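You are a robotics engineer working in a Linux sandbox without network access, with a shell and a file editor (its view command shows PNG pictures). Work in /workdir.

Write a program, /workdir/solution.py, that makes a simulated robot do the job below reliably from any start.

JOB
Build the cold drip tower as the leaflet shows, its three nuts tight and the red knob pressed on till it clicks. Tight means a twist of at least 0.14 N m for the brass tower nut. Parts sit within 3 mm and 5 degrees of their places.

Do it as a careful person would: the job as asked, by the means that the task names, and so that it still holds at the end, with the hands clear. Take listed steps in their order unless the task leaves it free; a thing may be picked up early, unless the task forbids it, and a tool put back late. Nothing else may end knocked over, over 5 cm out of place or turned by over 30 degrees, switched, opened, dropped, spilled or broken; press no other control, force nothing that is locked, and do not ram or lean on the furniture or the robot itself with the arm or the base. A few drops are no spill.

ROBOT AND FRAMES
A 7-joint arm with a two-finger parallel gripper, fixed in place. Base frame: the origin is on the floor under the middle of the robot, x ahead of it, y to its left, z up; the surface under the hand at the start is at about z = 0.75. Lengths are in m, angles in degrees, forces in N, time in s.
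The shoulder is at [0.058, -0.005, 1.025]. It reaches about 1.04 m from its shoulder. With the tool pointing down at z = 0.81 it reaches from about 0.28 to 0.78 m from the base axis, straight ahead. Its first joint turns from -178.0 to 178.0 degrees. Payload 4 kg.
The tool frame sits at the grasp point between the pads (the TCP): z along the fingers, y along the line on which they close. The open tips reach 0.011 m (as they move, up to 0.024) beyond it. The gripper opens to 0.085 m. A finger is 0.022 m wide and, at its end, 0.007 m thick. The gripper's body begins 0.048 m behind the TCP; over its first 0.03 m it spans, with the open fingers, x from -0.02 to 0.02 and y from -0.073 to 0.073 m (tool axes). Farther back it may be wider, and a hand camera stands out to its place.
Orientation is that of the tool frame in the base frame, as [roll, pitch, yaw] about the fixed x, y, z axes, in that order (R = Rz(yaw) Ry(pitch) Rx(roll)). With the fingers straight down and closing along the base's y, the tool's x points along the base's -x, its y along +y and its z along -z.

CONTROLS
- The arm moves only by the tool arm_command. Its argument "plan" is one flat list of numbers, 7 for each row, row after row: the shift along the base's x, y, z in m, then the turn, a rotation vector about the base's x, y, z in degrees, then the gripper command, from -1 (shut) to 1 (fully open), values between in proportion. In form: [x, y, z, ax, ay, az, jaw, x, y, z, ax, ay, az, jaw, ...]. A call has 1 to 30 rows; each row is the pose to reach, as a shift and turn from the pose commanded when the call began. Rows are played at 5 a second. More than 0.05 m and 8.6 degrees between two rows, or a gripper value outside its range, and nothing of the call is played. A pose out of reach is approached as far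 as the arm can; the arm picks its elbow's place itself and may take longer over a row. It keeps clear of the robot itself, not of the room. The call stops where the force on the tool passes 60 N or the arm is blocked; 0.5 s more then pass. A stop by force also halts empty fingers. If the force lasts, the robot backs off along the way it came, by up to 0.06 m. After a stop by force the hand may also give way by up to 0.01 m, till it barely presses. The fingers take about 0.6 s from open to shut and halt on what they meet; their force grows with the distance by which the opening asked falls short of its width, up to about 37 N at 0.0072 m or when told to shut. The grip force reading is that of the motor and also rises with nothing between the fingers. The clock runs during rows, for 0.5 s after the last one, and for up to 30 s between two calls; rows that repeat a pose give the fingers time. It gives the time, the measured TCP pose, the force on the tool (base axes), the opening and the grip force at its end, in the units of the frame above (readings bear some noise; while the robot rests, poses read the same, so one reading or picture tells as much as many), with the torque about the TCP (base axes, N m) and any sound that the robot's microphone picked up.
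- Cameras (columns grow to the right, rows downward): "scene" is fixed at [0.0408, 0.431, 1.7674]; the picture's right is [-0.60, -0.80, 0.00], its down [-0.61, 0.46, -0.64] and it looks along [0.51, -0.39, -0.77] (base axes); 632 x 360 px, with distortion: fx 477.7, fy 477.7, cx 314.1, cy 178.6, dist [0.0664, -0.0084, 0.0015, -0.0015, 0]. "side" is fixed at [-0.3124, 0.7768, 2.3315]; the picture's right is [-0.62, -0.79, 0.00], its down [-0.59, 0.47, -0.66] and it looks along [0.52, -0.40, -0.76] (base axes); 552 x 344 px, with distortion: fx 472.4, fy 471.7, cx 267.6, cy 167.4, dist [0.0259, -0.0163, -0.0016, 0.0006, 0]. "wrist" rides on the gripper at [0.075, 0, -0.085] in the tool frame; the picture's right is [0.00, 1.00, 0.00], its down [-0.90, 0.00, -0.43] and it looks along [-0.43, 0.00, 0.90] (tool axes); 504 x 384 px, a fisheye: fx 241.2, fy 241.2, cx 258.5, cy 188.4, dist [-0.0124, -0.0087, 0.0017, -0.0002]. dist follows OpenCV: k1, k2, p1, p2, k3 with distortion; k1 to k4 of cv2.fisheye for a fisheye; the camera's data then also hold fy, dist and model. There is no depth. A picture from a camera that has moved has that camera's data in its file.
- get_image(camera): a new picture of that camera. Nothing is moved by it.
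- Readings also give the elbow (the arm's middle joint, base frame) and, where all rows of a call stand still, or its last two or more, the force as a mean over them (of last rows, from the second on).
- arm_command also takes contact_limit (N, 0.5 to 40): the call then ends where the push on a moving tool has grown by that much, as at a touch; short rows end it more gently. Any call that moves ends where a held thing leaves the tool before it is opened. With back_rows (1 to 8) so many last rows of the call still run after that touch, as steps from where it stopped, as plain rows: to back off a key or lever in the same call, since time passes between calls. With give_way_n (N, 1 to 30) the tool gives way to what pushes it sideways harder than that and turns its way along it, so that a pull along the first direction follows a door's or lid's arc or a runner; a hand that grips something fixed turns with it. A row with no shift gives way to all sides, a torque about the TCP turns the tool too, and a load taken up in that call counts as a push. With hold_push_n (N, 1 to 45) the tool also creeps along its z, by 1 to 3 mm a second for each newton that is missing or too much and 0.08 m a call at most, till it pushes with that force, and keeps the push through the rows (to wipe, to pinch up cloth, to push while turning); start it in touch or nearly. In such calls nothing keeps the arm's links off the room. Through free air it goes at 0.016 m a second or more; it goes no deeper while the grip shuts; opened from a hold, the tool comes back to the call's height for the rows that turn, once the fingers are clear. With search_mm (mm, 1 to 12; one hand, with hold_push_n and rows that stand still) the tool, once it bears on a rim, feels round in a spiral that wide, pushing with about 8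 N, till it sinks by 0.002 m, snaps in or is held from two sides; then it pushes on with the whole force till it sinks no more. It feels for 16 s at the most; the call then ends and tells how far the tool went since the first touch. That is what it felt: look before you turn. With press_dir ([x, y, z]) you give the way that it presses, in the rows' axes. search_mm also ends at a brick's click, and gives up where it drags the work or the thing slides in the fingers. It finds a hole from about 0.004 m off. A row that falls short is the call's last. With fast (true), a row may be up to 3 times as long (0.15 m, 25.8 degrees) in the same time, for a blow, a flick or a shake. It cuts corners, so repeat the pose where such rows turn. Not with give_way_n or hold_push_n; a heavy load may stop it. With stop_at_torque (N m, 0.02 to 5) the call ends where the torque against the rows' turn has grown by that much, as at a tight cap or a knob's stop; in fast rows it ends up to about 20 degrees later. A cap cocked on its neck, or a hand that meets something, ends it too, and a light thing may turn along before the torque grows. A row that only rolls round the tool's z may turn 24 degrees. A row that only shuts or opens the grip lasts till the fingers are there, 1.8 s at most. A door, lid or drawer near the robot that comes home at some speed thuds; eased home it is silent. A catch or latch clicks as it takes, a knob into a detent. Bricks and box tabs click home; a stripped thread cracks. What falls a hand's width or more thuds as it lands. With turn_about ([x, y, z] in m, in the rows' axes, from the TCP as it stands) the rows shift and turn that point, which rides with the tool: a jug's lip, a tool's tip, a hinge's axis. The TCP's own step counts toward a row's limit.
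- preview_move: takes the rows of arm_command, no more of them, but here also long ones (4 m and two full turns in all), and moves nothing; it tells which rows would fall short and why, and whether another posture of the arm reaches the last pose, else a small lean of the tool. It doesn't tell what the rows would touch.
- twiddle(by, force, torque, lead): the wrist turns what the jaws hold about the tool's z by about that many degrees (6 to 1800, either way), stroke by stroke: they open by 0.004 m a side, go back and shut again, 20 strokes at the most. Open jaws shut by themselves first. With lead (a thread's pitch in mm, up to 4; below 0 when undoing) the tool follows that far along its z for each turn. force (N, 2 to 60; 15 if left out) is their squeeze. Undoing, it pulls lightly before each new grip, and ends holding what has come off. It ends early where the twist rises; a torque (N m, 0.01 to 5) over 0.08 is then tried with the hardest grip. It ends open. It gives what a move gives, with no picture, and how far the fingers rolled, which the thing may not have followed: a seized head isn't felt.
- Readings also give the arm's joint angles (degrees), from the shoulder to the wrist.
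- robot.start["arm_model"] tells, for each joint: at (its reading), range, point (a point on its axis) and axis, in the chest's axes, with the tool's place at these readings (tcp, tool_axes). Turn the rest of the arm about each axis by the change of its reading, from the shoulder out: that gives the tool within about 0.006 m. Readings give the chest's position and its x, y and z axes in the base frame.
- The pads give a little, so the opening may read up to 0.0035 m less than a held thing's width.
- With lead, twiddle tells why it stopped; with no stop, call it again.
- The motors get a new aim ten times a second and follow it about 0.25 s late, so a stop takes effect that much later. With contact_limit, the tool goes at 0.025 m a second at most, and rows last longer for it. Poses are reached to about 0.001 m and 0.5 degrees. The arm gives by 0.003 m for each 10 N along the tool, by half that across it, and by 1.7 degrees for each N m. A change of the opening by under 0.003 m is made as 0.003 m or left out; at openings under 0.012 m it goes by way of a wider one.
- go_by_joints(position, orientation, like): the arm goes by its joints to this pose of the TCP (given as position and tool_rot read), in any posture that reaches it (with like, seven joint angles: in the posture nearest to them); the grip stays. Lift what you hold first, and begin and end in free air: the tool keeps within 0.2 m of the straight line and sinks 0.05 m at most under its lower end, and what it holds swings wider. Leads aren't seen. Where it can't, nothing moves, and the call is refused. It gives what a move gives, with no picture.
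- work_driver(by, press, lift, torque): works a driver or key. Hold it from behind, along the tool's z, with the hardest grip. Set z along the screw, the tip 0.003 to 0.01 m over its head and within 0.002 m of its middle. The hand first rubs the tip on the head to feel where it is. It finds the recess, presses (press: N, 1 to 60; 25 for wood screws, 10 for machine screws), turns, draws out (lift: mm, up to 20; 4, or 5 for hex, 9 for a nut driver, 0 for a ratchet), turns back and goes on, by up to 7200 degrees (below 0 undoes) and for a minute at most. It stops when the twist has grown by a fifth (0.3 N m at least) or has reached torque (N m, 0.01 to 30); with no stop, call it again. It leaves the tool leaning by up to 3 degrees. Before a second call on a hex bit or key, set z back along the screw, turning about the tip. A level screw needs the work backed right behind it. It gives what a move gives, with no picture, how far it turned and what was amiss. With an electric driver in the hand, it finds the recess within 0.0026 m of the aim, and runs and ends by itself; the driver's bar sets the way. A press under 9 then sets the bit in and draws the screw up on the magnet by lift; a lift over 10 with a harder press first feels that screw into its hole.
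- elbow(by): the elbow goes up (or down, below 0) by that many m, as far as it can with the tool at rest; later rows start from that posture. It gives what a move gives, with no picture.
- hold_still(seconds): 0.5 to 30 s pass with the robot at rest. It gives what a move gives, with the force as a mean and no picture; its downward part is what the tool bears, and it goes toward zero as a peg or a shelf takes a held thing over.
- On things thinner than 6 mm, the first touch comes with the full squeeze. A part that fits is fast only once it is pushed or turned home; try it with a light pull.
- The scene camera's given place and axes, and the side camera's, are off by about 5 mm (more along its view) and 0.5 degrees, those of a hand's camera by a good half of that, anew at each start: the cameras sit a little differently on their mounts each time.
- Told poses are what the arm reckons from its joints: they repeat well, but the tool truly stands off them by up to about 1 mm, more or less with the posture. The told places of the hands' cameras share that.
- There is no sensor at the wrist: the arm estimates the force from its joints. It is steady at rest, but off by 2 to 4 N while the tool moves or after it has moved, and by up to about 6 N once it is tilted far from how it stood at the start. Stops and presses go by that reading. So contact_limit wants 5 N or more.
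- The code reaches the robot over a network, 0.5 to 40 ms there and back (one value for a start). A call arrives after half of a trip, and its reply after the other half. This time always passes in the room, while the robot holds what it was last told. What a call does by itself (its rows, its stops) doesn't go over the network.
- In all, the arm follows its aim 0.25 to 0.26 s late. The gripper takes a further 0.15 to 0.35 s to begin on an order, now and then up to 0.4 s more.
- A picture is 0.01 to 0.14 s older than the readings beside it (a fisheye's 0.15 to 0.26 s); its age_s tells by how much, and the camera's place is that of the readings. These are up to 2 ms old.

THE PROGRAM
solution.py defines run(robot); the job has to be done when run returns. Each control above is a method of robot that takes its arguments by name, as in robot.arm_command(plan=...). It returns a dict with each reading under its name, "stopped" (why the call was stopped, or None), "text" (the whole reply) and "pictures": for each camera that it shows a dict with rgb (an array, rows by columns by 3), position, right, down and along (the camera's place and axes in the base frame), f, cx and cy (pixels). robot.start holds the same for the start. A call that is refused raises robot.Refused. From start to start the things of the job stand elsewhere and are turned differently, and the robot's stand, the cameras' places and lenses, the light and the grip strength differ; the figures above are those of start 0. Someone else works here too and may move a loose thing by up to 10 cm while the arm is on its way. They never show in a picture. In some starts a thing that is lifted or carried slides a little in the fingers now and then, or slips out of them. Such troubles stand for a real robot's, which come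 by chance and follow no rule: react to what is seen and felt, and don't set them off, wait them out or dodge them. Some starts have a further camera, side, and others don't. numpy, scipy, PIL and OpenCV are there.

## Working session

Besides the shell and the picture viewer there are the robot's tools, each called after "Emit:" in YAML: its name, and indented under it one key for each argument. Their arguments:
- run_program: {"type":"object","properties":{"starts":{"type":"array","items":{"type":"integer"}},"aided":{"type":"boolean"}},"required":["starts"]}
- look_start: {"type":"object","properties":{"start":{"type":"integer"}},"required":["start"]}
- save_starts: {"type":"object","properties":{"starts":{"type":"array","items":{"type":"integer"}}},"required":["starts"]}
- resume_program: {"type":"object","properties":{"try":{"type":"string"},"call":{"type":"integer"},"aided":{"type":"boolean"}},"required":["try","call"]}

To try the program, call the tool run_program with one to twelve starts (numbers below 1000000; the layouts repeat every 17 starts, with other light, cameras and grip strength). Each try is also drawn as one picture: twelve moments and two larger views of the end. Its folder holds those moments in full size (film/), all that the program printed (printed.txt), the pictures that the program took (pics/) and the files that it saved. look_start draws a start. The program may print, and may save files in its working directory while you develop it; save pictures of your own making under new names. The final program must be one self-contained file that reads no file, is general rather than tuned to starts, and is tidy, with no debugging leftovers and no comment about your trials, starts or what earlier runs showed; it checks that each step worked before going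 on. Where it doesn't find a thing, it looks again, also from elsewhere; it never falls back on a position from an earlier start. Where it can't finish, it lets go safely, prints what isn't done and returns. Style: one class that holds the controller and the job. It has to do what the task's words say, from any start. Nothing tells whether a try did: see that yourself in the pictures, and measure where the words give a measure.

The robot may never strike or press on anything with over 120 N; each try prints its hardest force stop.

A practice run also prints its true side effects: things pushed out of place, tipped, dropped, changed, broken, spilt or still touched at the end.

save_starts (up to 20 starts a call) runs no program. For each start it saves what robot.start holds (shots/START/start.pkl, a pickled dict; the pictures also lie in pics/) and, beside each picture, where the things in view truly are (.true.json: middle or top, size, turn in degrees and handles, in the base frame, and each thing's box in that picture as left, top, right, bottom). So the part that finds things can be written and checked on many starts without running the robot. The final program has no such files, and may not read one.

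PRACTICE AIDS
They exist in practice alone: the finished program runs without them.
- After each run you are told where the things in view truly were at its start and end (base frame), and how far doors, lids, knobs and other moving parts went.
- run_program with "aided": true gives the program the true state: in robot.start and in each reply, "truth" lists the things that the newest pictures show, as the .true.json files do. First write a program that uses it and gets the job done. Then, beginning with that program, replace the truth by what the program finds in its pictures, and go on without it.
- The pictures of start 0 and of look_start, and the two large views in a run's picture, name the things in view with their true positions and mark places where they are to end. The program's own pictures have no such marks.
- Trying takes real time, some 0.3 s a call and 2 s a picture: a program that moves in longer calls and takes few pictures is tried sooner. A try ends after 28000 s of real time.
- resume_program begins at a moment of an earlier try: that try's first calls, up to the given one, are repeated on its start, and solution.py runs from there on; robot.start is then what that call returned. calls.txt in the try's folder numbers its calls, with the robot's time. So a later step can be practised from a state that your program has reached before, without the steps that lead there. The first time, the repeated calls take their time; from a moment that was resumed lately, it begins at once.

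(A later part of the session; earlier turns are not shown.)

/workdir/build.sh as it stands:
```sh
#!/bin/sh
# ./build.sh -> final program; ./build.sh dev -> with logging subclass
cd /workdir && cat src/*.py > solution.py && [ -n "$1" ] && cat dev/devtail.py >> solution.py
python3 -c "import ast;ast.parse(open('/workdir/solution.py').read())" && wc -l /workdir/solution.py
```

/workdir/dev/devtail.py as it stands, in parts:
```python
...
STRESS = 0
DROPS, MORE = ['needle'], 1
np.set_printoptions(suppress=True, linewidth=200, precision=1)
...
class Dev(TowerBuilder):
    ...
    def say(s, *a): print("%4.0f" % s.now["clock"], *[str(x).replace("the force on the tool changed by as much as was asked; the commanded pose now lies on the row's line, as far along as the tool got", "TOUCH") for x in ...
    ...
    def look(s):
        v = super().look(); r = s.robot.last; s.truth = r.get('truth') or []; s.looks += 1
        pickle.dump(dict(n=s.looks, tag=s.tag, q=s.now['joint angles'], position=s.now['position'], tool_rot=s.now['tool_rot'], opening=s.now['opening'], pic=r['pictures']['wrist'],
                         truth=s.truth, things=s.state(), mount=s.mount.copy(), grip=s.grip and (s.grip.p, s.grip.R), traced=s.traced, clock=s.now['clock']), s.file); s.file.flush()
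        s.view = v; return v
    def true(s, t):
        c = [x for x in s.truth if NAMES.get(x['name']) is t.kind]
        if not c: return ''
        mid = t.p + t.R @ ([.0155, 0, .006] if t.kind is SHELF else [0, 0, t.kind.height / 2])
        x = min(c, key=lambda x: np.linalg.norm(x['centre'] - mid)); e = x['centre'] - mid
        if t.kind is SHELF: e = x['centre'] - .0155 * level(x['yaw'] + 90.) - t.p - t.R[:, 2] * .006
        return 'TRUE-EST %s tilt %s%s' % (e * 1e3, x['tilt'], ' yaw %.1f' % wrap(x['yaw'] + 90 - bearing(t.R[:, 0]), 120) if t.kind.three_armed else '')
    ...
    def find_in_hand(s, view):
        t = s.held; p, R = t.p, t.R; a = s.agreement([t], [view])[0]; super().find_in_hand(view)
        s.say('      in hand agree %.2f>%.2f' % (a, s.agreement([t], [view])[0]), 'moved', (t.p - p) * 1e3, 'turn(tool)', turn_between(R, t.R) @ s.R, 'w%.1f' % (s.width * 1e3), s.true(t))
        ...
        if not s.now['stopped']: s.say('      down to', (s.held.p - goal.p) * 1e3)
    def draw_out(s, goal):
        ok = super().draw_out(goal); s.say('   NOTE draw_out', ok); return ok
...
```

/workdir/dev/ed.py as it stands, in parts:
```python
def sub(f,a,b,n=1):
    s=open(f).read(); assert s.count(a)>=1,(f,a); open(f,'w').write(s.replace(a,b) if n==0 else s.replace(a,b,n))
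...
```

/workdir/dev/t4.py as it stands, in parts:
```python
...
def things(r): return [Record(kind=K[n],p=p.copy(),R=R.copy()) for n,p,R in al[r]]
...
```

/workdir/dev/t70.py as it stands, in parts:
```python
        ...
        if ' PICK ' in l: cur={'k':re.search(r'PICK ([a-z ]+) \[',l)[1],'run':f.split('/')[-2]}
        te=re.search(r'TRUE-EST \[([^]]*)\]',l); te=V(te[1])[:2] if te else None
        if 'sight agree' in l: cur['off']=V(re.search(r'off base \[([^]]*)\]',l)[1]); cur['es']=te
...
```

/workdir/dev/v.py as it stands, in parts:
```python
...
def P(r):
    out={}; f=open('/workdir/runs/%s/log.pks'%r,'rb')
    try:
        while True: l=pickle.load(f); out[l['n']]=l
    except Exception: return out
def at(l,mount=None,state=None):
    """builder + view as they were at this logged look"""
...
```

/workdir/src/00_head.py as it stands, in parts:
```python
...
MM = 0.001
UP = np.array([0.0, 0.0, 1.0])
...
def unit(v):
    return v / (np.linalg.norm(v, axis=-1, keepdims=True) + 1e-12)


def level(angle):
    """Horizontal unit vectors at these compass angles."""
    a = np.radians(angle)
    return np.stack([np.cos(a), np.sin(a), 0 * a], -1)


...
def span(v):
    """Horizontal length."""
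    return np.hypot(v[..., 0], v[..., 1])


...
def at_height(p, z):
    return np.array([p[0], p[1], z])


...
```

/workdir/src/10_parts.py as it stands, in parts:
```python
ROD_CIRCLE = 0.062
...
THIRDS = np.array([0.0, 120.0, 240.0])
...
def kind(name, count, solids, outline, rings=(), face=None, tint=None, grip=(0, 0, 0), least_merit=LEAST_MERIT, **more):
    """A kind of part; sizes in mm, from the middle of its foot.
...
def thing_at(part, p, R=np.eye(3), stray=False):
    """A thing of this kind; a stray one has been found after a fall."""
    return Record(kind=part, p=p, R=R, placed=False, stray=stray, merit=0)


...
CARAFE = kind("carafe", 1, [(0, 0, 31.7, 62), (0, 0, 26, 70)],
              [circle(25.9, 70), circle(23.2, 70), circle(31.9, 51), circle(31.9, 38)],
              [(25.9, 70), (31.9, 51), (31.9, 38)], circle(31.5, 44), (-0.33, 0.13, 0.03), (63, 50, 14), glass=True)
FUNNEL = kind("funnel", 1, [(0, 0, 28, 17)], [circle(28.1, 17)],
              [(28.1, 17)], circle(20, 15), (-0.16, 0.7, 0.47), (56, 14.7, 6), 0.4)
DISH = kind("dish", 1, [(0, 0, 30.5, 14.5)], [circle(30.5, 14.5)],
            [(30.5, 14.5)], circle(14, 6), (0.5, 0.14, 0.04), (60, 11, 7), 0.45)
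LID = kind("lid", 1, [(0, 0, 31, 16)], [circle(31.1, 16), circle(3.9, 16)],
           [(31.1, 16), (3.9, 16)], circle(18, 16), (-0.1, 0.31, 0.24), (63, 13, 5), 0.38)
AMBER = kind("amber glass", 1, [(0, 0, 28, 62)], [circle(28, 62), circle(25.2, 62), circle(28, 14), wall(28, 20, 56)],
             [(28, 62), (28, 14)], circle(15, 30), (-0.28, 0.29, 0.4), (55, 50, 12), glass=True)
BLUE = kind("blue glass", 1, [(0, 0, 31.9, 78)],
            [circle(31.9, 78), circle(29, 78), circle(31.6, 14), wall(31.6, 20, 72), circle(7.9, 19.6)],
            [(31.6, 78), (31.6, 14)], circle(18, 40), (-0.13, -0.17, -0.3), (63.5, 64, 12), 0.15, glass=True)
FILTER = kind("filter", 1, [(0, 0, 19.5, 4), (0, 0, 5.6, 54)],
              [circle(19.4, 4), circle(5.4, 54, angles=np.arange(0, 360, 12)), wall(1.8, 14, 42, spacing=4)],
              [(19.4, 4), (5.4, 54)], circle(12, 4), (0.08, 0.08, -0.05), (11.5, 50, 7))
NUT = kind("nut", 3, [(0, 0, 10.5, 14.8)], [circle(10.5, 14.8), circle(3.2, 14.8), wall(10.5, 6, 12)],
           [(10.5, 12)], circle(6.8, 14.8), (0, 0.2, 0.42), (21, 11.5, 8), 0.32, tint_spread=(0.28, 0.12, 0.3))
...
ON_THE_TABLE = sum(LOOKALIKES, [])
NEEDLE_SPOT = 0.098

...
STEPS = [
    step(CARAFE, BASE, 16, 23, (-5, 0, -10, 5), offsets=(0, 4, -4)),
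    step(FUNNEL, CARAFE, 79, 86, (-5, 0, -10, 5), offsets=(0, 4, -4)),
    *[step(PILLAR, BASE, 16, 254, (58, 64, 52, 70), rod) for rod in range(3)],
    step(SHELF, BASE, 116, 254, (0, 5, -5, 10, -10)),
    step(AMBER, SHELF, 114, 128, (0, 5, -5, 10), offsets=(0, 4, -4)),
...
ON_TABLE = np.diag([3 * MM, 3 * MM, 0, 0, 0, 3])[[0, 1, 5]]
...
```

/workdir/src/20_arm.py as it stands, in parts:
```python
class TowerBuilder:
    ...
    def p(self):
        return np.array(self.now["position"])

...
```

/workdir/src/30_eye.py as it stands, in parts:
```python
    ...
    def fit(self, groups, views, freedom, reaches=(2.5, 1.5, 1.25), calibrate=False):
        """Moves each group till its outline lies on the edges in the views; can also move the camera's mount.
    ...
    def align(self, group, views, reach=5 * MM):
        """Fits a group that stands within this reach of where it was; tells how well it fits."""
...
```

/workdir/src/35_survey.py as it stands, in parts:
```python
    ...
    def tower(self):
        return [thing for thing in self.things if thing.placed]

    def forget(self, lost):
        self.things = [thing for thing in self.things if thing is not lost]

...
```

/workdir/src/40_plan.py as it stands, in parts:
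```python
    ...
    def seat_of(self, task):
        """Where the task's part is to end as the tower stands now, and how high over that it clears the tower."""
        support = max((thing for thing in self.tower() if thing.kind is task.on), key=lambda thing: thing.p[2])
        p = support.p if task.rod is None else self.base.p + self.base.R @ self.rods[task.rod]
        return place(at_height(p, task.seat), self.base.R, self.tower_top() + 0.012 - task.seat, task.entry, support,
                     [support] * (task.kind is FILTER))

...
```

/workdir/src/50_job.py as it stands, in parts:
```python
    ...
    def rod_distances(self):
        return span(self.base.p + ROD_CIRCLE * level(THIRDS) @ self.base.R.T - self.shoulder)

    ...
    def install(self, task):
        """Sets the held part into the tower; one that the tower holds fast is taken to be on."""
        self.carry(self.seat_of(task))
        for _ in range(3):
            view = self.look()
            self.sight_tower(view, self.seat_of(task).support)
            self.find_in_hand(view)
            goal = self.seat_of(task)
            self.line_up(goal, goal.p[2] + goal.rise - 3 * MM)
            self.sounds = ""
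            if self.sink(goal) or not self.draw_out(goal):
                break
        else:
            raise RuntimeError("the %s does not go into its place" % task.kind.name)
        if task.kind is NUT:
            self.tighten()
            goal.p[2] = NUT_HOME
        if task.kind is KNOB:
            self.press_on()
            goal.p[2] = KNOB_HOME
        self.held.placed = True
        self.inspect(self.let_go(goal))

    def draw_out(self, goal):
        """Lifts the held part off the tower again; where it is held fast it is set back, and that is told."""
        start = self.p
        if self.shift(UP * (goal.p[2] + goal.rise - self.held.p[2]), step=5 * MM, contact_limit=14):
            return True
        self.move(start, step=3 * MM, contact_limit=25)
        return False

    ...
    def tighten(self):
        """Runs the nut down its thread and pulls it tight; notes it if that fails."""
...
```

```bash
cd /workdir && cat > /tmp/fix.py <<'EOF'
import sys; sys.path.insert(0,'dev')
from ed import *
f='src/50_job.py'
sub(f,"""        if task.kind is NUT:
            self.tighten()
""","""        if task.kind in LOOSE_FITS:
            self.centre(goal)
        if task.kind is NUT:
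            self.tighten()
""")
sub(f,"""    def draw_out(self, goal):""",'''    def centre(self, goal):
        """Takes the load off a seated part and brings it onto the tower's axis, lest the plays add up."""
        part, unloaded = self.held, self.held.p[2] + 0.4 * MM
        for _ in range(6):
            if part.p[2] < unloaded:
                self.shift(UP * 0.5 * MM)
        if span(part.p - goal.p) > 1.2 * MM:
            self.find_in_hand(self.look())
        for most in (3 * MM, MM, 0.5 * MM):
            off = at_height(self.base.p - part.p, 0)
            if span(off) > 0.3 * MM:
                self.shift(unit(off) * min(span(off), most))

    def draw_out(self, goal):''')
sub('src/10_parts.py',"NEEDLE_SPOT = 0.098","LOOSE_FITS = [CARAFE, FUNNEL, AMBER, FILTER, DISH, BLUE, LID]\nNEEDLE_SPOT = 0.098")
f='dev/devtail.py'
sub(f,"    def draw_out(s, goal):","""    def centre(s, goal):
        s.track = [(s.held.p - at_height(s.base.p, goal.p[2])) * 1e3]; super().centre(goal); s.say('   CENTRE', s.held.kind.name, *s.track, 'F', s.force); s.track = None
        v = s.look(); b = Record(**vars(s.base)); g = [Record(**vars(t)) for t in s.tower()]; s.fit([g], [v], ON_TABLE / 6, (1.5, 1.25))
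        s.say('   CENTRED held', s.true(s.held), 'base', s.true(s.base), 'resight', (g[0].p - b.p)[:2] * 1e3)
    def shift(s, *a, **k):
        ok = super().shift(*a, **k)
        if getattr(s, 'track', None): s.track.append((s.held.p - at_height(s.base.p, s.held.p[2] * 0)) * 1e3 - UP * (STEPS[len(s.tower()) - 1].seat * 1e3))
        return ok
    def draw_out(s, goal):""")
sub(f,"DROPS, MORE = ['needle'], 1","DROPS, MORE = [], 0")
EOF
python3 /tmp/fix.py && ./build.sh dev
```

```text
1916 /workdir/solution.py
```

Emit:
run_program:
  starts: [54,102,104,64]
  aided: true

```text
start 54: the program ran to its end; ended at 1209 s after 890 calls; force stops 0; side effects: none; picture: runs/039_start54/film.png
truly, at the start (base frame, m): tower base middle [0.478, -0.418, 0.877], turned -127.0 degrees; wooden pillar middle [0.569, -0.108, 0.81], turned -172.0 degrees; wooden pillar middle [0.576, -0.159, 0.81], turned -172.0 degrees; wooden pillar middle [0.519, -0.114, 0.81], turned -172.0 degrees; ring shelf middle [0.808, -0.222, 0.756], turned -49.0 degrees; wooden pillar middle [0.526, -0.166, 0.81], turned -172.0 degrees; wooden pillar middle [0.47, -0.121, 0.81], turned -172.0 degrees; wooden pillar middle [0.477, -0.173, 0.81], turned -172.0 degrees; ring shelf middle [0.686, -0.351, 0.756], turned 118.0 degrees; banded carafe middle [0.31, -0.245, 0.785], turned 167.0 degrees; carafe funnel middle [0.221, -0.337, 0.758], turned 75.0 degrees; amber grounds glass middle [0.237, -0.584, 0.781], turned 2.0 degrees; steel filter middle [0.322, -0.627, 0.777], turned 22.0 degrees; spreader dish middle [0.155, -0.636, 0.757], turned -134.0 degrees; blue water glass middle [0.188, -0.818, 0.789], turned 36.0 degrees; valve needle middle [0.426, -0.153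, 0.812], turned -172.0 degrees
truly, at the end (base frame, m): tower base middle [0.478, -0.385, 0.877], turned -123.0 degrees; wooden pillar middle [0.481, -0.324, 0.816], turned -156.0 degrees; wooden pillar middle [0.481, -0.324, 0.928], turned 121.0 degrees; wooden pillar middle [0.422, -0.413, 0.816], turned -151.0 degrees; ring shelf middle [0.491, -0.394, 0.984], turned -124.0 degrees; wooden pillar middle [0.53, -0.419, 0.928], turned 114.0 degrees; wooden pillar middle [0.53, -0.42, 0.816], turned 134.0 degrees; wooden pillar middle [0.422, -0.413, 0.928], turned 116.0 degrees; ring shelf middle [0.479, -0.37, 0.872], turned -3.0 degrees; banded carafe middle [0.478, -0.386, 0.801], turned 117.0 degrees; carafe funnel middle [0.477, -0.386, 0.837], turned 44.0 degrees; amber grounds glass middle [0.479, -0.386, 0.895], turned -6.0 degrees; steel filter middle [0.478, -0.386, 0.895], turned 9.0 degrees; spreader dish middle [0.479, -0.386, 0.93], turned -133.0 degrees; blue water glass middle [0.478, -0.385, 1.009], turned 48.0 degrees; valve needle middle [0.478, -0.385, 1.024], turned 124.0 degrees
Mishap: the shelf is not between the fingers
The tower is built.

start 102: the program ran to its end; ended at 1154 s after 863 calls; force stops 0; side effects: none; picture: runs/039_start102/film.png
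truly, at the start (base frame, m): tower base middle [0.655, -0.029, 0.877], turned -90.0 degrees; wooden pillar middle [0.491, 0.281, 0.81], turned -86.0 degrees; wooden pillar middle [0.543, 0.285, 0.81], turned -86.0 degrees; wooden pillar middle [0.495, 0.232, 0.81], turned -86.0 degrees; ring shelf middle [0.709, 0.169, 0.756], turned 1.0 degrees; wooden pillar middle [0.546, 0.235, 0.81], turned -86.0 degrees; wooden pillar middle [0.498, 0.182, 0.81], turned -86.0 degrees; wooden pillar middle [0.55, 0.185, 0.81], turned -86.0 degrees; ring shelf middle [0.883, 0.308, 0.756], turned -64.0 degrees; banded carafe middle [0.804, 0.046, 0.785], turned 158.0 degrees; carafe funnel middle [0.446, -0.01, 0.758], turned 152.0 degrees; amber grounds glass middle [0.502, -0.301, 0.781], turned -12.0 degrees; steel filter middle [0.378, -0.431, 0.777], turned -137.0 degrees; spreader dish middle [0.492, -0.166, 0.757], turned -172.0 degrees; blue water glass middle [0.723, -0.485, 0.789], turned 110.0 degrees; valve needle middle [0.527, 0.136, 0.812], turned -86.0 degrees
truly, at the end (base frame, m): tower base middle [0.629, -0.062, 0.877], turned -101.0 degrees; wooden pillar middle [0.69, -0.074, 0.816], turned -7.0 degrees; wooden pillar middle [0.588, -0.108, 0.928], turned -125.0 degrees; wooden pillar middle [0.608, -0.003, 0.816], turned -112.0 degrees; ring shelf middle [0.624, -0.047, 0.872], turned 19.0 degrees; wooden pillar middle [0.608, -0.003, 0.928], turned -113.0 degrees; wooden pillar middle [0.588, -0.109, 0.816], turned -107.0 degrees; wooden pillar middle [0.689, -0.073, 0.928], turned -118.0 degrees; ring shelf middle [0.643, -0.065, 0.984], turned -101.0 degrees; banded carafe middle [0.628, -0.062, 0.801], turned 12.0 degrees; carafe funnel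 middle [0.628, -0.061, 0.837], turned -159.0 degrees; amber grounds glass middle [0.629, -0.061, 0.895], turned 25.0 degrees; steel filter middle [0.629, -0.062, 0.895], turned -85.0 degrees; spreader dish middle [0.631, -0.06, 0.93], turned -162.0 degrees; blue water glass middle [0.628, -0.061, 1.009], turned 138.0 degrees; valve needle middle [0.628, -0.061, 1.024], turned -108.0 degrees
The tower is built.

start 104: the program ran to its end; ended at 1205 s after 914 calls; force stops 0; side effects: none; picture: runs/039_start104/film.png
truly, at the start (base frame, m): tower base middle [0.747, 0.028, 0.877], turned -111.0 degrees; wooden pillar middle [0.487, 0.226, 0.81], turned -75.0 degrees; wooden pillar middle [0.537, 0.24, 0.81], turned -75.0 degrees; wooden pillar middle [0.5, 0.178, 0.81], turned -75.0 degrees; ring shelf middle [0.589, 0.352, 0.756], turned 4.0 degrees; wooden pillar middle [0.55, 0.191, 0.81], turned -75.0 degrees; wooden pillar middle [0.513, 0.13, 0.81], turned -75.0 degrees; wooden pillar middle [0.563, 0.143, 0.81], turned -75.0 degrees; ring shelf middle [0.833, 0.229, 0.756], turned 171.0 degrees; banded carafe middle [0.425, -0.127, 0.785], turned -85.0 degrees; carafe funnel middle [0.567, -0.035, 0.758], turned 65.0 degrees; amber grounds glass middle [0.722, -0.182, 0.781], turned 13.0 degrees; steel filter middle [0.454, -0.377, 0.777], turned -158.0 degrees; spreader dish middle [0.461, -0.462, 0.757], turned 90.0 degrees; blue water glass middle [0.674, -0.452, 0.789], turned -4.0 degrees; valve needle middle [0.55, 0.09, 0.812], turned -75.0 degrees
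truly, at the end (base frame, m): tower base middle [0.627, -0.038, 0.877], turned -127.0 degrees; wooden pillar middle [0.677, -0.075, 0.816], turned -32.0 degrees; wooden pillar middle [0.569, -0.062, 0.928], turned -117.0 degrees; wooden pillar middle [0.57, -0.062, 0.816], turned -97.0 degrees; ring shelf middle [0.629, -0.022, 0.872], turned -7.0 degrees; wooden pillar middle [0.634, 0.024, 0.928], turned -109.0 degrees; wooden pillar middle [0.634, 0.024, 0.816], turned -142.0 degrees; wooden pillar middle [0.676, -0.075, 0.928], turned -119.0 degrees; ring shelf middle [0.612, -0.044, 0.984], turned 113.0 degrees; banded carafe middle [0.628, -0.037, 0.801], turned -40.0 degrees; carafe funnel middle [0.629, -0.037, 0.837], turned 98.0 degrees; amber grounds glass middle [0.628, -0.037, 0.895], turned 52.0 degrees; steel filter middle [0.627, -0.036, 0.895], turned -89.0 degrees; spreader dish middle [0.629, -0.037, 0.93], turned 104.0 degrees; blue water glass middle [0.627, -0.037, 1.009], turned 30.0 degrees; valve needle middle [0.627, -0.038, 1.024], turned -86.0 degrees
The tower is built.

start 64: the program ran to its end; ended at 3077 s after 1627 calls; force stops 0; side effects: none; picture: runs/039_start64/film.png
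truly, at the start (base frame, m): tower base middle [0.487, -0.002, 0.877], turned 0.0 degrees; wooden pillar middle [0.423, 0.268, 0.81], turned -78.0 degrees; wooden pillar middle [0.474, 0.279, 0.81], turned -78.0 degrees; wooden pillar middle [0.433, 0.219, 0.81], turned -78.0 degrees; ring shelf middle [0.398, 0.429, 0.756], turned -98.0 degrees; wooden pillar middle [0.484, 0.23, 0.81], turned -78.0 degrees; wooden pillar middle [0.443, 0.17, 0.81], turned -78.0 degrees; wooden pillar middle [0.494, 0.181, 0.81], turned -78.0 degrees; ring shelf middle [0.792, 0.229, 0.756], turned 21.0 degrees; banded carafe middle [0.731, -0.12, 0.785], turned -57.0 degrees; carafe funnel middle [0.564, -0.205, 0.758], turned -97.0 degrees; amber grounds glass middle [0.466, -0.27, 0.781], turned 125.0 degrees; steel filter middle [0.554, -0.483, 0.777], turned 108.0 degrees; spreader dish middle [0.573, -0.344, 0.757], turned 30.0 degrees; blue water glass middle [0.696, -0.427, 0.789], turned -74.0 degrees; valve needle middle [0.479, 0.129, 0.812], turned -78.0 degrees
truly, at the end (base frame, m): tower base middle [0.487, -0.002, 0.877], turned 0.0 degrees; wooden pillar middle [0.54, -0.034, 0.816], turned -32.0 degrees; wooden pillar middle [0.432, -0.033, 0.816], turned -119.0 degrees; wooden pillar middle [0.487, 0.06, 0.816], turned -98.0 degrees; ring shelf middle [0.5, -0.01, 0.872], turned -120.0 degrees; wooden pillar middle [0.484, 0.23, 0.81], turned -78.0 degrees; wooden pillar middle [0.444, 0.171, 0.81], turned -79.0 degrees; wooden pillar middle [0.495, 0.181, 0.81], turned -78.0 degrees; ring shelf middle [0.792, 0.229, 0.756], turned 21.0 degrees; banded carafe middle [0.488, -0.001, 0.801], turned 101.0 degrees; carafe funnel middle [0.488, 0.0, 0.837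], turned -45.0 degrees; amber grounds glass middle [0.488, -0.003, 0.895], turned 136.0 degrees; steel filter middle [0.488, -0.003, 0.895], turned -174.0 degrees; spreader dish middle [0.573, -0.344, 0.757], turned 30.0 degrees; blue water glass middle [0.696, -0.427, 0.789], turned -74.0 degrees; valve needle middle [0.479, 0.129, 0.812], turned -79.0 degrees
Mishap: stopped in row 9: the held thing left the tool; the commanded pose is now the measured one
Mishap: the filter that fell is not to be seen
Mishap: the filter that fell is not to be seen
Mishap: the arm could not follow its way
Mishap: the filter that fell is not to be seen
Mishap: the filter that fell is not to be seen
Mishap: the filter that fell is not to be seen
Mishap: the fingers did not close on the filter
Mishap: the fingers did not close on the filter
Not done: the filter is not in; the dish is not in; the pillar is not in; the pillar is not in; the pillar is not in; the shelf is not in; the nut is not in; the nut is not in; the nut is not in; the blue glass is not in; the needle is not in; the lid is not in; the knob is not in
```

```bash
cd /workdir && grep -A16 "PICK filter" runs/039_start64/dev.txt | head -18 | cut -c1-190; for r in 54 102 104; do echo == $r; grep -h "CENTRE" runs/039_start$r/dev.txt | sed -E 's/ +/ /g; s/TRUE-EST //g; s/ tilt 0//g; s/ yaw [-0-9.]*//; s/\[ /[/g; s/CENTRED?//' | paste - - | cut -c1-260; done; grep -B8 -A2 MISHAP runs/039_start54/dev.txt | cut -c1-180
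```

```text
 606 PICK filter [ 554.1 -481.1] lean 0 gap 12.0 [-44.  64.   0.  33.  -0.  83.  -1.] real 664 call 391
 614    #66 confirm filter 1 agree 0.86 moved [-0.1 -1.3] -0.0 TRUE-EST [-0.  -0.6  0. ] tilt 0
 618    #67 confirm filter 1 agree 0.85 moved [-0.3 -0. ] 0.0 TRUE-EST [ 0.2 -0.5  0. ] tilt 0
 622       gripped TRUE-EST [ 0.3 -0.8  0. ] tilt 1 traced 65 grip-plan [ 0.6  0.4 -0.4]
 623       #69 lifted agree 0.63 TRUE-EST [-0.2 -0.4 -0.1] tilt 1
 628       > heard: thud | stopped in row 9: the held thing left the tool | 'thud' foot [ 487.    -1.7 1016. ] F [-0.6  0.4 -0.7] w0.0
 628 MISHAP stopped in row 9: the held thing left the tool; the commanded pose is now the measured one
 632 SURVEY from #70
 660    #76 confirm base 8 agree 0.66 moved [-0.4  0.3] 0.3 TRUE-EST [ 0.7 -0.7  0. ] tilt 0 yaw 0.0
 660    #76 confirm base 8 agree 0.66 moved [0.2 0.2] -0.0 TRUE-EST [ 0.7 -0.7  0. ] tilt 0 yaw 0.0
 687    FALLEN ('filter', array([ 487.,   -2., 1016.])) from #83
 687       changed [560. -98.] [ 592. -138.] [ 260. -564.] [ 542. -444.] [ 564. -490.]
 687    LOOKFOR ['filter'] [560. -98.] from #83
 732       by joints True [ 24.  -6.  43.   1. -22.  -3.  18.]
 733       readings filter 3s | 0.08 t0 h0 [ 604. -135.  777.] | 0.14 t17 h-4 [ 613. -129.  784.] | -0.07 t0 h0 [523. -70. 793.] | 0.10 t11 h116 [513. -65. 806.] | 0.22 t105 h169 [515. -53. 
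 733    LOOKFOR ['filter'] [ 592. -138.] from #86
 749       by joints True [-25.  -6. -47.  -1.  35.  -8. -27.]
--
== 54
 211  carafe [0.7 -0.5 -0.1] [-0.1 -0.1 0.4] F [0.4 0.3 -0.4]	 212  held [0.4 0.1 -0.2] base [0.5 1. 0. ] resight [-0.4 -0.1]
 257  funnel [0.3 -0. -0.2] [0.4 -0.1 -0.2] [0.4 -0.2 0.9] [0.3 -0.2 0.8] [0.3 -0.2 0.8] [-0.7 -0.1 0.7] F [1. 1.8 0.6]	 258  held [1.2 -0.2 1. ] base [0.6 0.8 0. ] resight [-0.2 -0.3]
 677  amber glass [-1.4 -0.6 0.2] [-1.2 -0.6 0.2] [-1.5 -0.6 0.2] [-1.4 -0.7 0.2] [-1.4 -0.7 0.2] [-1.3 -0.7 0.2] [-1.7 -0.6 0.2] [-0.7 0. 0.1] [-0.4 -0.1 0.1] [-0.2 -0. -0.2] F [-0.5 0.2 3.7]	 678  held [1.5 -0. 0.2] base [0.5 1.1 0. ] resight [0.5 -0. ]
 720  filter [1.5 -0.7 0.3] [0.7 -0.7 0.2] [0.6 -0.4 1. ] [0.7 -0.6 1.2] [-0.4 0.3 1.7] [-0.4 0.4 1.3] F [0.5 -0.1 -0.7]	 721  held [1.2 0.8 -0.4] base [-0.3 1.2 0. ] resight [-0.2 0.1]
 769  dish [0.8 -0.8 -0.3] [0.8 -0.8 -0.3] [0.8 -0.9 -0.3] [0.9 -0.9 -0.3] [0.7 -0.6 -0.3] [0.6 -0.6 -0.3] [0.5 -0.7 -0.3] [0.3 -0.4 -0.3] [0.4 0.1 -0.3] [0.4 0.1 -0.3] F [0.2 -0.1 3.2]	 770  held [1.8 -0.4 0.1] base [0.1 0.9 0. ] resight [-0. 0.1]
1092  blue glass [0.7 -0.3 -0.1] [0.7 -0.4 -0.1] [0.7 -0.4 -0.1] [0.7 -0.5 -0.1] [0.7 -0.5 -0.1] [0.7 -0.4 -0.1] [0.6 -0.4 -0.1] [-0.8 0.7 -0.1] [0.2 -0.2 -0.3] [0.2 -0.2 -0.3] F [-0.2 1.4 2.5]	1094  held [1.1 0.7 0.3] base [1.2 0.6 0. ] resight [-0. -0.1]
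1169  lid [0.3 -0.3 -0.9] [0.3 -0.3 -0.9] [0.3 -0.3 -0.9] [0.3 -0.2 -0.9] [0.3 -0.2 -0.9] [0.3 -0.2 -0.9] [0.2 -0.2 -0.9] F [0.6 -0.1 1.4]	1170  held base [0.6 0.7 0. ] resight [-0.4 0.1]
== 102
 231  carafe [0.6 0.1 -0.6] [0.9 0. -0.6] [0.7 0.3 -0.6] [0.3 -0.3 -0.6] [0.3 -0.3 -0.6] [0.2 -0.1 -0.6] [0.2 -0.2 -0.6] [0.3 -0.2 -0.6] [-0.5 0.3 -0.4] [-0.5 0.3 -0.4] F [-0.1 0.6 0.8]	 232  held [-1.8 -0.1 0.4] base [-0.4 0. 0. ] resight [0.2 -0.4]
 277  funnel [0.1 -0.3 0.1] [0.2 -0.2 0.1] [0.2 -0.2 0.1] [0.1 -0.1 0.1] [0.1 -0.1 0.1] [0.1 -0.1 0.1] [0.1 -0.1 0.1] F [-0.6 0.7 2.8]	 278  held [-0.2 0.5 -0.6] base [-0.1 0.4 0. ] resight [0. -0.1]
 548  amber glass [0.3 -0.6 -0.2] [0.3 -0.6 -0.2] [0.3 -0.6 -0.2] [0.2 -0.5 -0.2] [0.2 -0.6 -0.2] [0.1 -0.6 -0.2] [0.1 -0.5 -0.2] [0.1 -0.5 -0.2] [-0.2 1. -0.1] [-0.1 1. -0.2] F [-0.1 -0.2 1.2]	 549  held [-0.1 0.5 0.2] base [-1. 0.6 0. ] resight [0. -0.1]
 594  filter [1.4 0.7 -0.4] [1.4 0.7 -0.4] [1.4 0.7 -0.4] [1.5 0.7 -0.4] [1.5 0.7 -0.4] [1.4 0.6 -0.4] [1.4 0.6 -0.4] [0.1 0.5 -0.3] [-0.5 0.1 -0.2] [0.4 -0.6 -0.3] F [-0.6 2. 3. ]	 595  held [-1. 0.3 0.3] base [-0.8 0.6 0. ] resight [0.1 -0.1]
 657  dish [0.9 3.7 -1.3] [0.9 3.7 -1.4] [0.9 3.7 -1.4] [1. 3.7 -1.4] [1. 3.7 -1.4] [1.1 3.7 -1.7] [1.1 3.7 -1.7] [0.7 3.1 -0.6] [0.7 2.9 -0.6] [1.3 2. -0.6] F [-1.3 2.1 3. ]	 658  held [0. -0.1 0.3] base [-0.6 0.8 0. ] resight [0.2 0.2]
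1026  blue glass [0.3 0.2 -0.3] [0. 0.5 -0.3] [0. 0.5 -0.3] [0.2 0.4 -0.3] [0.2 0.3 -0.3] [0.1 0.3 -0.3] [-0. 0.3 -0.3] F [1.4 1.3 2.9]	1027  held [0. 0.4 0.3] base [-0.1 -0.2 0. ] resight [-0.3 0. ]
1101  lid [-0.1 0.2 -0.6] [-0. 0.2 -0.6] [-0. 0.2 -0.6] [-0. 0.2 -0.6] [-0. 0.2 -0.6] [-0.1 0.2 -0.6] [-0.1 0.2 -0.6] F [1.3 1. 3.3]	1102  held base [0.7 -0.4 0. ] resight [-0.1 -0.1]
== 104
 248  carafe [0.9 -0.1 0.1] [0.9 -0.2 0.1] [0.1 -0.1 0.2] [-0.1 -0.2 0.2] [-0.1 -0.2 0.2] [-0.1 -0.2 0.2] [-0.2 -0.2 0.3] [-0.2 -0.2 0.3] [-0.2 -0.2 0.3] [0.7 0.6 0.3] F [0.2 -1.7 2.4]	 249  held [0.3 -1.2 -0.3] base [0.8 -1.7 0. ] resight [0.2 -0.6]
 303  funnel [1. -0.1 0. ] [1.3 -0.3 0.4] [0.8 -0.1 0.4] [-0.7 -0.1 0.7] [-0.4 0.3 1.1] F [2.2 -1.2 1.2]	 304  held [1.4 -0.5 0.6] tilt 1 base [1.1 -1.3 0. ] resight [0.4 -0. ]
 642  amber glass [0.1 0.3 -0.4] [0.3 0.3 -0.4] [0.3 0.3 -0.4] [0.2 0.2 -0.3] [0.2 0.2 -0.3] [0.3 0.3 -0.3] [0.3 0.3 -0.3] [0.3 0.3 -0.3] [-0.1 -0. -0.3] F [0.5 -2.5 3.9]	 643  held [1.1 -1.7 0.3] base [-0.2 -0.7 0. ] resight [-0.2 -0. ]
 690  filter [1.7 -0.1 -0.7] [1.8 -0.1 -0.7] [1.8 -0.1 -0.7] [1. -0.3 -0.6] [1. -0.3 -0.6] [1. -0.2 -0.6] [1. -0.4 -0.6] [-0.4 -0.3 -0.5] [0.4 0.2 -0.6] [0.4 0.3 -0.6] F [0.6 -2.4 1.1]	 691  held [-0.3 -0.6 0.6] base [-0.1 -1.4 0. ] resight [-0.1 -0.3]
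 736  dish [0.9 -0.1 -0.1] [1. -0. -0.2] [1. -0.2 -0.2] [1. -0.2 -0.2] [1. -0.2 -0.2] [1. -0.2 -0.2] [1. -0.2 -0.2] [0. -0. -0.2] F [0.5 -0.2 3. ]	 737  held [0.8 -1.3 -0.1] base [0.8 -1.4 0. ] resight [-0. -0.3]
1081  blue glass [0.6 0.2 -0.3] [0.6 0.3 -0.3] [0.6 0.2 -0.3] [0.6 0.3 -0.3] [0.6 0.2 -0.3] [0.6 0.3 -0.3] [0.5 0.2 -0.3] [-0.1 -0.4 -0.2] [-0.7 0.2 -0.4] [-0. 0.2 -0.2] F [0.3 -2.9 1.5]	1082  held [0.9 -1. 0.3] base [0.9 -1.8 0. ] resight [-0.4 0.2]
1159  lid [0.1 0. -1. ] [0.1 0. -1. ] [0.1 0. -1. ] [0. 0. -1.] [0. 0.1 -1. ] [0. 0.1 -1. ] [0. 0.1 -0.9] F [-1.2 -0.2 3.4]	1160  held base [1. -2. 0.] resight [-0.1 -0.1]
 439       down to [ -0.1   0.  129.1]
 446       down to [ 0.2 -0.6 -0.1]
 446    sink True off [ 0.2 -0.6 -0.1] F [0.7 0.5 5.1]
 462    #53 confirm base 6 agree 0.68 moved [0.3 0.1] -0.2 TRUE-EST [0.8 0.6 0. ] tilt 0 yaw 0.6
 462    #53 confirm pillar 1 agree 0.50 moved [ 0.2 -0.9] -0.0 TRUE-EST [0.8 0.7 0. ] tilt 0
 462 PICK shelf [ 698.6 -344.7] lean 0 gap 12.0 [-27.  67.   0.  35.   0.  79.  67.] real 401 call 276
 472    #54 confirm shelf 1 agree 0.91 moved [ 0.4 -0.4] 0.1 TRUE-EST [0.7 1.3 0. ] tilt 0 yaw 0.4
 475    #55 confirm shelf 1 agree -0.01 moved [-1.5 -0.9] -0.9 TRUE-EST [-55.   68.5   0. ] tilt 0 yaw 2.3
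 475 MISHAP the shelf is not between the fingers
 477 SURVEY from #56
 504    #62 confirm base 6 agree 0.62 moved [0.  0.1] 0.0 TRUE-EST [0.8 0.5 0. ] tilt 0 yaw 0.6
```

```bash
cd /workdir && cat dev/t64.py; python3 dev/t64.py | cut -c1-200
```

```text
import re,glob,numpy as np
for f in sorted(glob.glob('runs/0[23]*/dev.txt')):
    r=f.split('/')[1]
    if r<'024': continue
    L=open(f).read().split('\n'); pick=None
    for i,l in enumerate(L):
        m=re.search(r'PICK ([a-z ]+) \[([^]]*)\]',l)
        if m: pick=(m[1],np.array(m[2].split(),float)); tl=None
        if 'lifted agree' in l: tl=int(l.split()[0])
        m=re.search(r"left the tool.*foot \[([^]]*)\]",l)
        if m and pick:
            p=np.array(m[1].split(),float); nxt=''
            for k in L[i+1:]:
                m2=re.search(r'PICK %s \[([^]]*)\]'%pick[0],k)
                if m2: nxt='next pick %.0f mm off'%np.hypot(*(np.array(m2[1].split(),float)-p[:2])); break
            print(r,pick[0],'h %.0f'%(p[2]-750),'way %.0f'%np.hypot(*(p[:2]-pick[1])),re.search(r'row \d+',l)[0],nxt)
024_start46 shelf h 161 way 3 row 4 next pick 18 mm off
026_start40 shelf h 137 way 193 row 4 next pick 268 mm off
026_start41 pillar h 288 way 122 row 15 next pick 65 mm off
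026_start63 nut h 43 way 1 row 2 next pick 75 mm off
026_start63 shelf h 42 way 2 row 2 next pick 4 mm off
027_start38 shelf h 160 way 2 row 4 next pick 12 mm off
027_start38 amber glass h 52 way 1 row 2 next pick 89 mm off
028_start37 nut h 261 way 549 row 6 
029_start45 nut h 301 way 91 row 14 next pick 711 mm off
029_start45 nut h 44 way 2 row 2 
029_start45 needle h 55 way 3 row 2 
030_start58 nut h 44 way 1 row 2 next pick 566 mm off
030_start62 nut h 146 way 0 row 4 next pick 110 mm off
030_start62 nut h 143 way 75 row 4 next pick 110 mm off
030_start62 nut h 159 way 43 row 5 next pick 123 mm off
030_start62 nut h 43 way 3 row 2 next pick 6 mm off
030_start64 filter h 284 way 392 row 8 
032_start1 nut h 44 way 3 row 2 next pick 357 mm off
032_start2 nut h 402 way 93 row 12 next pick 296 mm off
032_start2 filter h 227 way 135 row 3 
036_start13 nut h 240 way 1 row 6 next pick 104 mm off
036_start13 nut h 222 way 142 row 9 
036_start14 filter h 180 way 16 row 6 next pick 24 mm off
036_start14 filter h 49 way 24 row 16 next pick 28 mm off
036_start14 lid h 179 way 1 row 5 next pick 7 mm off
036_start2 needle h 68 way 1 row 2 next pick 57 mm off
037_start70 nut h 177 way 2 row 5 next pick 2 mm off
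037_start70 needle h 68 way 1 row 2 next pick 14 mm off
039_start64 filter h 266 way 484 row 9 next pick 727 mm off
```

```bash
cd /workdir && grep -n "MISHAP\|FALLEN found\|PICK filter\|restage" runs/039_start64/dev.txt | cut -c1-170; grep -B6 "could not follow" runs/039_start64/dev.txt | cut -c1-250
```

```text
150: 606 PICK filter [ 554.1 -481.1] lean 0 gap 12.0 [-44.  64.   0.  33.  -0.  83.  -1.] real 664 call 391
156: 628 MISHAP stopped in row 9: the held thing left the tool; the commanded pose is now the measured one
180: 933 MISHAP in survey the filter that fell is not to be seen
206:1256 MISHAP in survey the filter that fell is not to be seen
229:1518 MISHAP in survey the arm could not follow its way
256:1810 MISHAP in survey the filter that fell is not to be seen
278:2106 MISHAP in survey the filter that fell is not to be seen
301:2413 MISHAP in survey the filter that fell is not to be seen
309:2535    FALLEN found filter merit 0.37 yaw 0 [531.5 723.8 777. ] tilt 0.0 TRUE-EST [ -43.5 -726.8  118. ] tilt 0
332:2752    NOTE restage filter tilt 0
333:2752 PICK filter [531.5 723.8] lean 45 gap 12.0 [ 57.  60.  -1.  61.  11.  14. -12.] real 2352 call 1428
336:2775 MISHAP the fingers did not close on the filter
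344:2881    FALLEN found filter merit 0.37 yaw 0 [531.6 724.2 777. ] tilt 0.0 TRUE-EST [ -43.6 -727.2  118. ] tilt 0
354:2939    FALLEN found filter merit 0.37 yaw 0 [530.9 724.9 777. ] tilt 0.0 TRUE-EST [ -42.9 -727.9  118. ] tilt 0
366:3046    NOTE restage filter tilt 0
367:3046 PICK filter [531.6 724.2] lean 45 gap 12.0 [ 57.  60.  -1.  61.  11.  14. -12.] real 2550 call 1603
370:3073 MISHAP the fingers did not close on the filter
1459       by joints True [ -42.  -34. -127.   -2. -101. -187.  126.]
1490       by joints True [-29.  -3. -38.  -1.   9. -14. -11.]
1490       readings filter 2s | 0.04 t0 h0 [463.  44. 793.] | 0.17 t7 h48 [460.  54. 791.]
1490    LOOKFOR ['filter'] [ 256. -560.] from #150
1513       by joints False [ 49.   4.  19.   0.   8. -26.  12.]
1518       > out of reach, approached as far as the arm can: row 14 (row 14: joint 1 at its end (1 is at the shoulder); short by 0.011 m and 2.0 degrees) tcp [ 419.  -422.2 1366. ] F [ 0.8  2.1 -0.8] w85.0
1518 MISHAP in survey the arm could not follow its way
```

```bash
cd /workdir && sed -n 303,309p runs/039_start64/dev.txt | cut -c1-200; sed -n 333,336p runs/039_start64/dev.txt | cut -c1-200; cat dev/t63.py; cat dev/mont.py
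```

```text
2468       by joints True [ 93.   9.  77.   2.  16.  -3. -19.]
2469    #245 confirm base 8 agree 0.64 moved [0.1 0. ] -0.1 TRUE-EST [ 0.6 -0.6  0. ] tilt 0 yaw 0.0
2469    #245 confirm base 8 agree 0.19 moved [11.6 -6.3] 5.0 TRUE-EST [-303.8 -209.5    0. ] tilt 0 yaw -32.0
2494    FALLEN ('filter', array([ 487.,   -2., 1016.])) from #252
2494    LOOKFOR ['filter'] [531.1 733.1] from #252
2535       readings filter 1s | 0.37 t0 h0 [532. 724. 777.] | 0.13 t105 h-3 [532. 771. 762.]
2535    FALLEN found filter merit 0.37 yaw 0 [531.5 723.8 777. ] tilt 0.0 TRUE-EST [ -43.5 -726.8  118. ] tilt 0
2752 PICK filter [531.5 723.8] lean 45 gap 12.0 [ 57.  60.  -1.  61.  11.  14. -12.] real 2352 call 1428
2768    #270 confirm filter 1 agree 0.43 moved [ 2.1 -5. ] 0.0 TRUE-EST [ -45.6 -721.8  118. ] tilt 0
2772    #271 confirm filter 1 agree 0.49 moved [-1.5  0.4] 0.0 TRUE-EST [ -44.1 -722.2  118. ] tilt 0
2775 MISHAP the fingers did not close on the filter
exec(open('/workdir/dev/v.py').read())
lg=P(sys.argv[1]); ims=[]
for n in sys.argv[2:]:
    b,v=at(lg[int(n)]); ims.append(v.rgb)
while len(ims)%3: ims.append(0*ims[0])
cv2.imwrite('tmp/a.png',np.vstack([np.hstack(ims[i:i+3]) for i in range(0,len(ims),3)])[...,::-1])
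import sys,pickle,cv2,numpy as np
def mont(ims,cols,path,scale=1):
    ims=[cv2.resize(i,None,fx=scale,fy=scale,interpolation=cv2.INTER_CUBIC) if scale!=1 else i for i in ims]
    h=max(i.shape[0] for i in ims); w=max(i.shape[1] for i in ims)
    rows=(len(ims)+cols-1)//cols; o=np.zeros((rows*h,cols*w,3),np.uint8)
    for k,i in enumerate(ims): o[k//cols*h:k//cols*h+i.shape[0],k%cols*w:k%cols*w+i.shape[1]]=i
    cv2.imwrite(path,o[:,:,::-1])
if __name__=='__main__':
    d=pickle.load(open('runs/009_start%s/log.pkl'%sys.argv[1],'rb'))
    mont([l['pic']['rgb'] for l in d['log']][:12],3,'tmp/m.png')
```

```bash
cd /workdir && python3 dev/t63.py 039_start64 252 270 271
```

```text
(no output)
```

View /workdir/tmp/a.png

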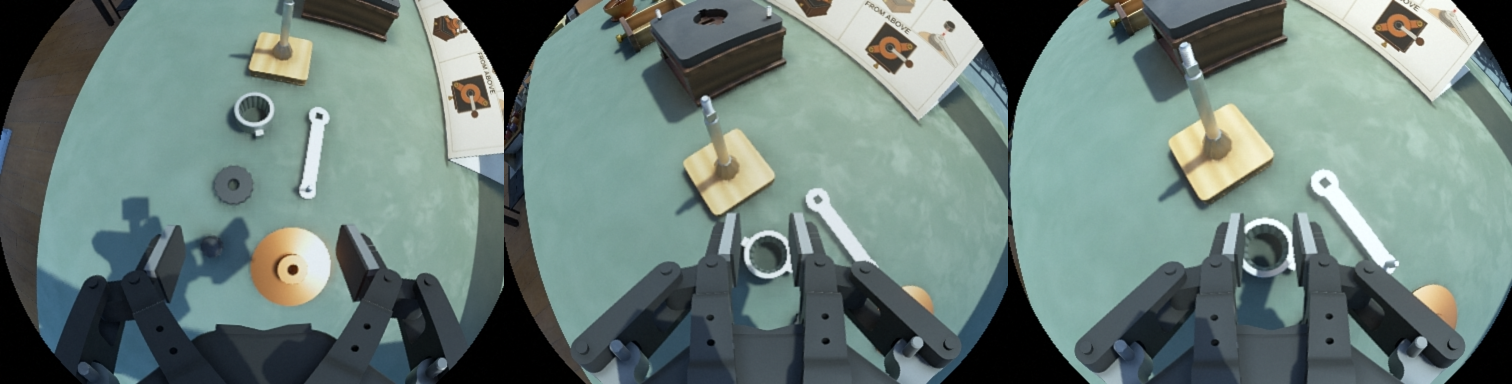

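```bash
cd /workdir && cat > dev/t71.py <<'EOF'
exec(open('/workdir/dev/v.py').read())
import collections
R=collections.defaultdict(lambda:([],[]))
for run in sys.argv[1:]:
    lg=P(run); rods=None
    for n,l in lg.items():
        if l['tag']!='inspect' or lg[n-1]['tag']=='inspect': continue
        b,v=at(l); b.rods=ROD_CIRCLE*level(THIRDS[np.argsort(-b.rod_distances())]) if rods is None else rods; rods=b.rods
        k=len(b.tower())-1; b.align(b.tower(),[v],10*MM)
        if k<len(STEPS):
            task=STEPS[k]; g=b.seat_of(task); t=thing_at(task.kind,g.p,g.R); b.things.append(t)
            R[k][1].append(b.align([t],[v],2*MM)); b.forget(t)
        task=STEPS[k-1]; last=min((t for t in b.tower() if t.kind is task.kind),key=lambda t:np.linalg.norm(t.p-b.seat_of(task).p)); b.forget(last)
        g=b.seat_of(task); t=thing_at(task.kind,g.p,g.R); b.things.append(t); R[k-1][0].append(b.align([t],[v],2*MM))
for k in sorted(R): print('%-12s'%STEPS[k].kind.name,'there',np.array(R[k][0]),'absent',np.array(R[k][1]))
EOF
python3 dev/t71.py 039_start54 039_start102 039_start104 039_start64
```

```text
carafe       there [0.79 0.75 0.8  0.8 ] absent []
funnel       there [0.83 0.8  0.84 0.87] absent [0.8  0.8  0.81 0.81]
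pillar       there [0.43 0.39 0.5  0.49] absent [ 0.14 -0.15  0.11  0.14]
pillar       there [0.52 0.4  0.35 0.46] absent [-0.14 -0.13 -0.18 -0.09]
pillar       there [0.48 0.48 0.55 0.5 ] absent [-0.    0.1  -0.   -0.05]
shelf        there [0.87 0.85 0.85 0.85] absent [0.24 0.24 0.29 0.28]
amber glass  there [0.8  0.78 0.84 0.74] absent [0.37 0.39 0.41 0.43]
filter       there [0.81 0.8  0.79] absent [0.3  0.21 0.17 0.06]
dish         there [0.73 0.62 0.72] absent [0.51 0.44 0.56]
pillar       there [0.56 0.61 0.62] absent [-0.01  0.05  0.05]
pillar       there [0.68 0.52 0.59] absent [0.02 0.13 0.01]
pillar       there [0.56 0.6  0.62] absent [-0.01  0.16  0.18]
shelf        there [0.78 0.78 0.79] absent [0.23 0.2  0.23]
nut          there [0.59 0.61 0.67] absent [0.19 0.17 0.24]
nut          there [0.7  0.55 0.61] absent [0.18 0.13 0.29]
nut          there [0.61 0.64 0.67] absent [0.14 0.22 0.05]
blue glass   there [0.77 0.81 0.83] absent [0.14 0.17 0.19]
needle       there [0.48 0.59 0.66] absent [0.24 0.24 0.3 ]
lid          there [0.7 0.7 0.7] absent [0.55 0.53 0.52]
knob         there [0.78 0.76 0.75] absent [0.05 0.01 0.2 ]
```

```bash
cd /workdir && sed -i 's/append(b.align(\[t\],\[v\],2\*MM))/append((b.align([t],[v],2*MM),b.merit(t,[v]))[1])/' dev/t71.py && python3 dev/t71.py 039_start54 039_start102 039_start104 039_start64
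```

```text
carafe       there [0.78 0.75 0.8  0.8 ] absent []
funnel       there [0.83 0.8  0.84 0.87] absent [-0.48 -0.47 -0.46 -0.53]
pillar       there [0.43 0.39 0.5  0.49] absent [ 0.14 -0.15  0.11  0.14]
pillar       there [0.52 0.4  0.35 0.46] absent [-0.14 -0.13 -0.18 -0.09]
pillar       there [0.48 0.48 0.55 0.5 ] absent [-0.    0.1  -0.   -0.05]
shelf        there [0.87 0.85 0.85 0.85] absent [0.24 0.24 0.29 0.28]
amber glass  there [0.8  0.78 0.84 0.74] absent [0.29 0.22 0.34 0.26]
filter       there [0.81 0.8  0.79] absent [0.3  0.21 0.17 0.06]
dish         there [0.37 0.26 0.36] absent [0.15 0.08 0.2 ]
pillar       there [0.56 0.61 0.62] absent [-0.01  0.05  0.05]
pillar       there [0.68 0.52 0.59] absent [0.02 0.13 0.01]
pillar       there [0.56 0.6  0.62] absent [-0.01  0.16  0.18]
shelf        there [0.78 0.78 0.79] absent [0.23 0.2  0.23]
nut          there [0.5  0.51 0.67] absent [0.19 0.17 0.24]
nut          there [0.7  0.19 0.47] absent [0.08 0.13 0.29]
nut          there [0.16 0.28 0.67] absent [ 0.14  0.22 -0.34]
blue glass   there [0.77 0.81 0.75] absent [-0.32 -0.26 -0.57]
needle       there [-0.28 -0.17 -0.11] absent [-0.52 -0.52 -0.47]
lid          there [0.7 0.7 0.7] absent [-0.39 -0.27 -0.11]
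knob         there [-0.35 -0.37 -0.37] absent [-1.08 -1.11 -0.93]
```

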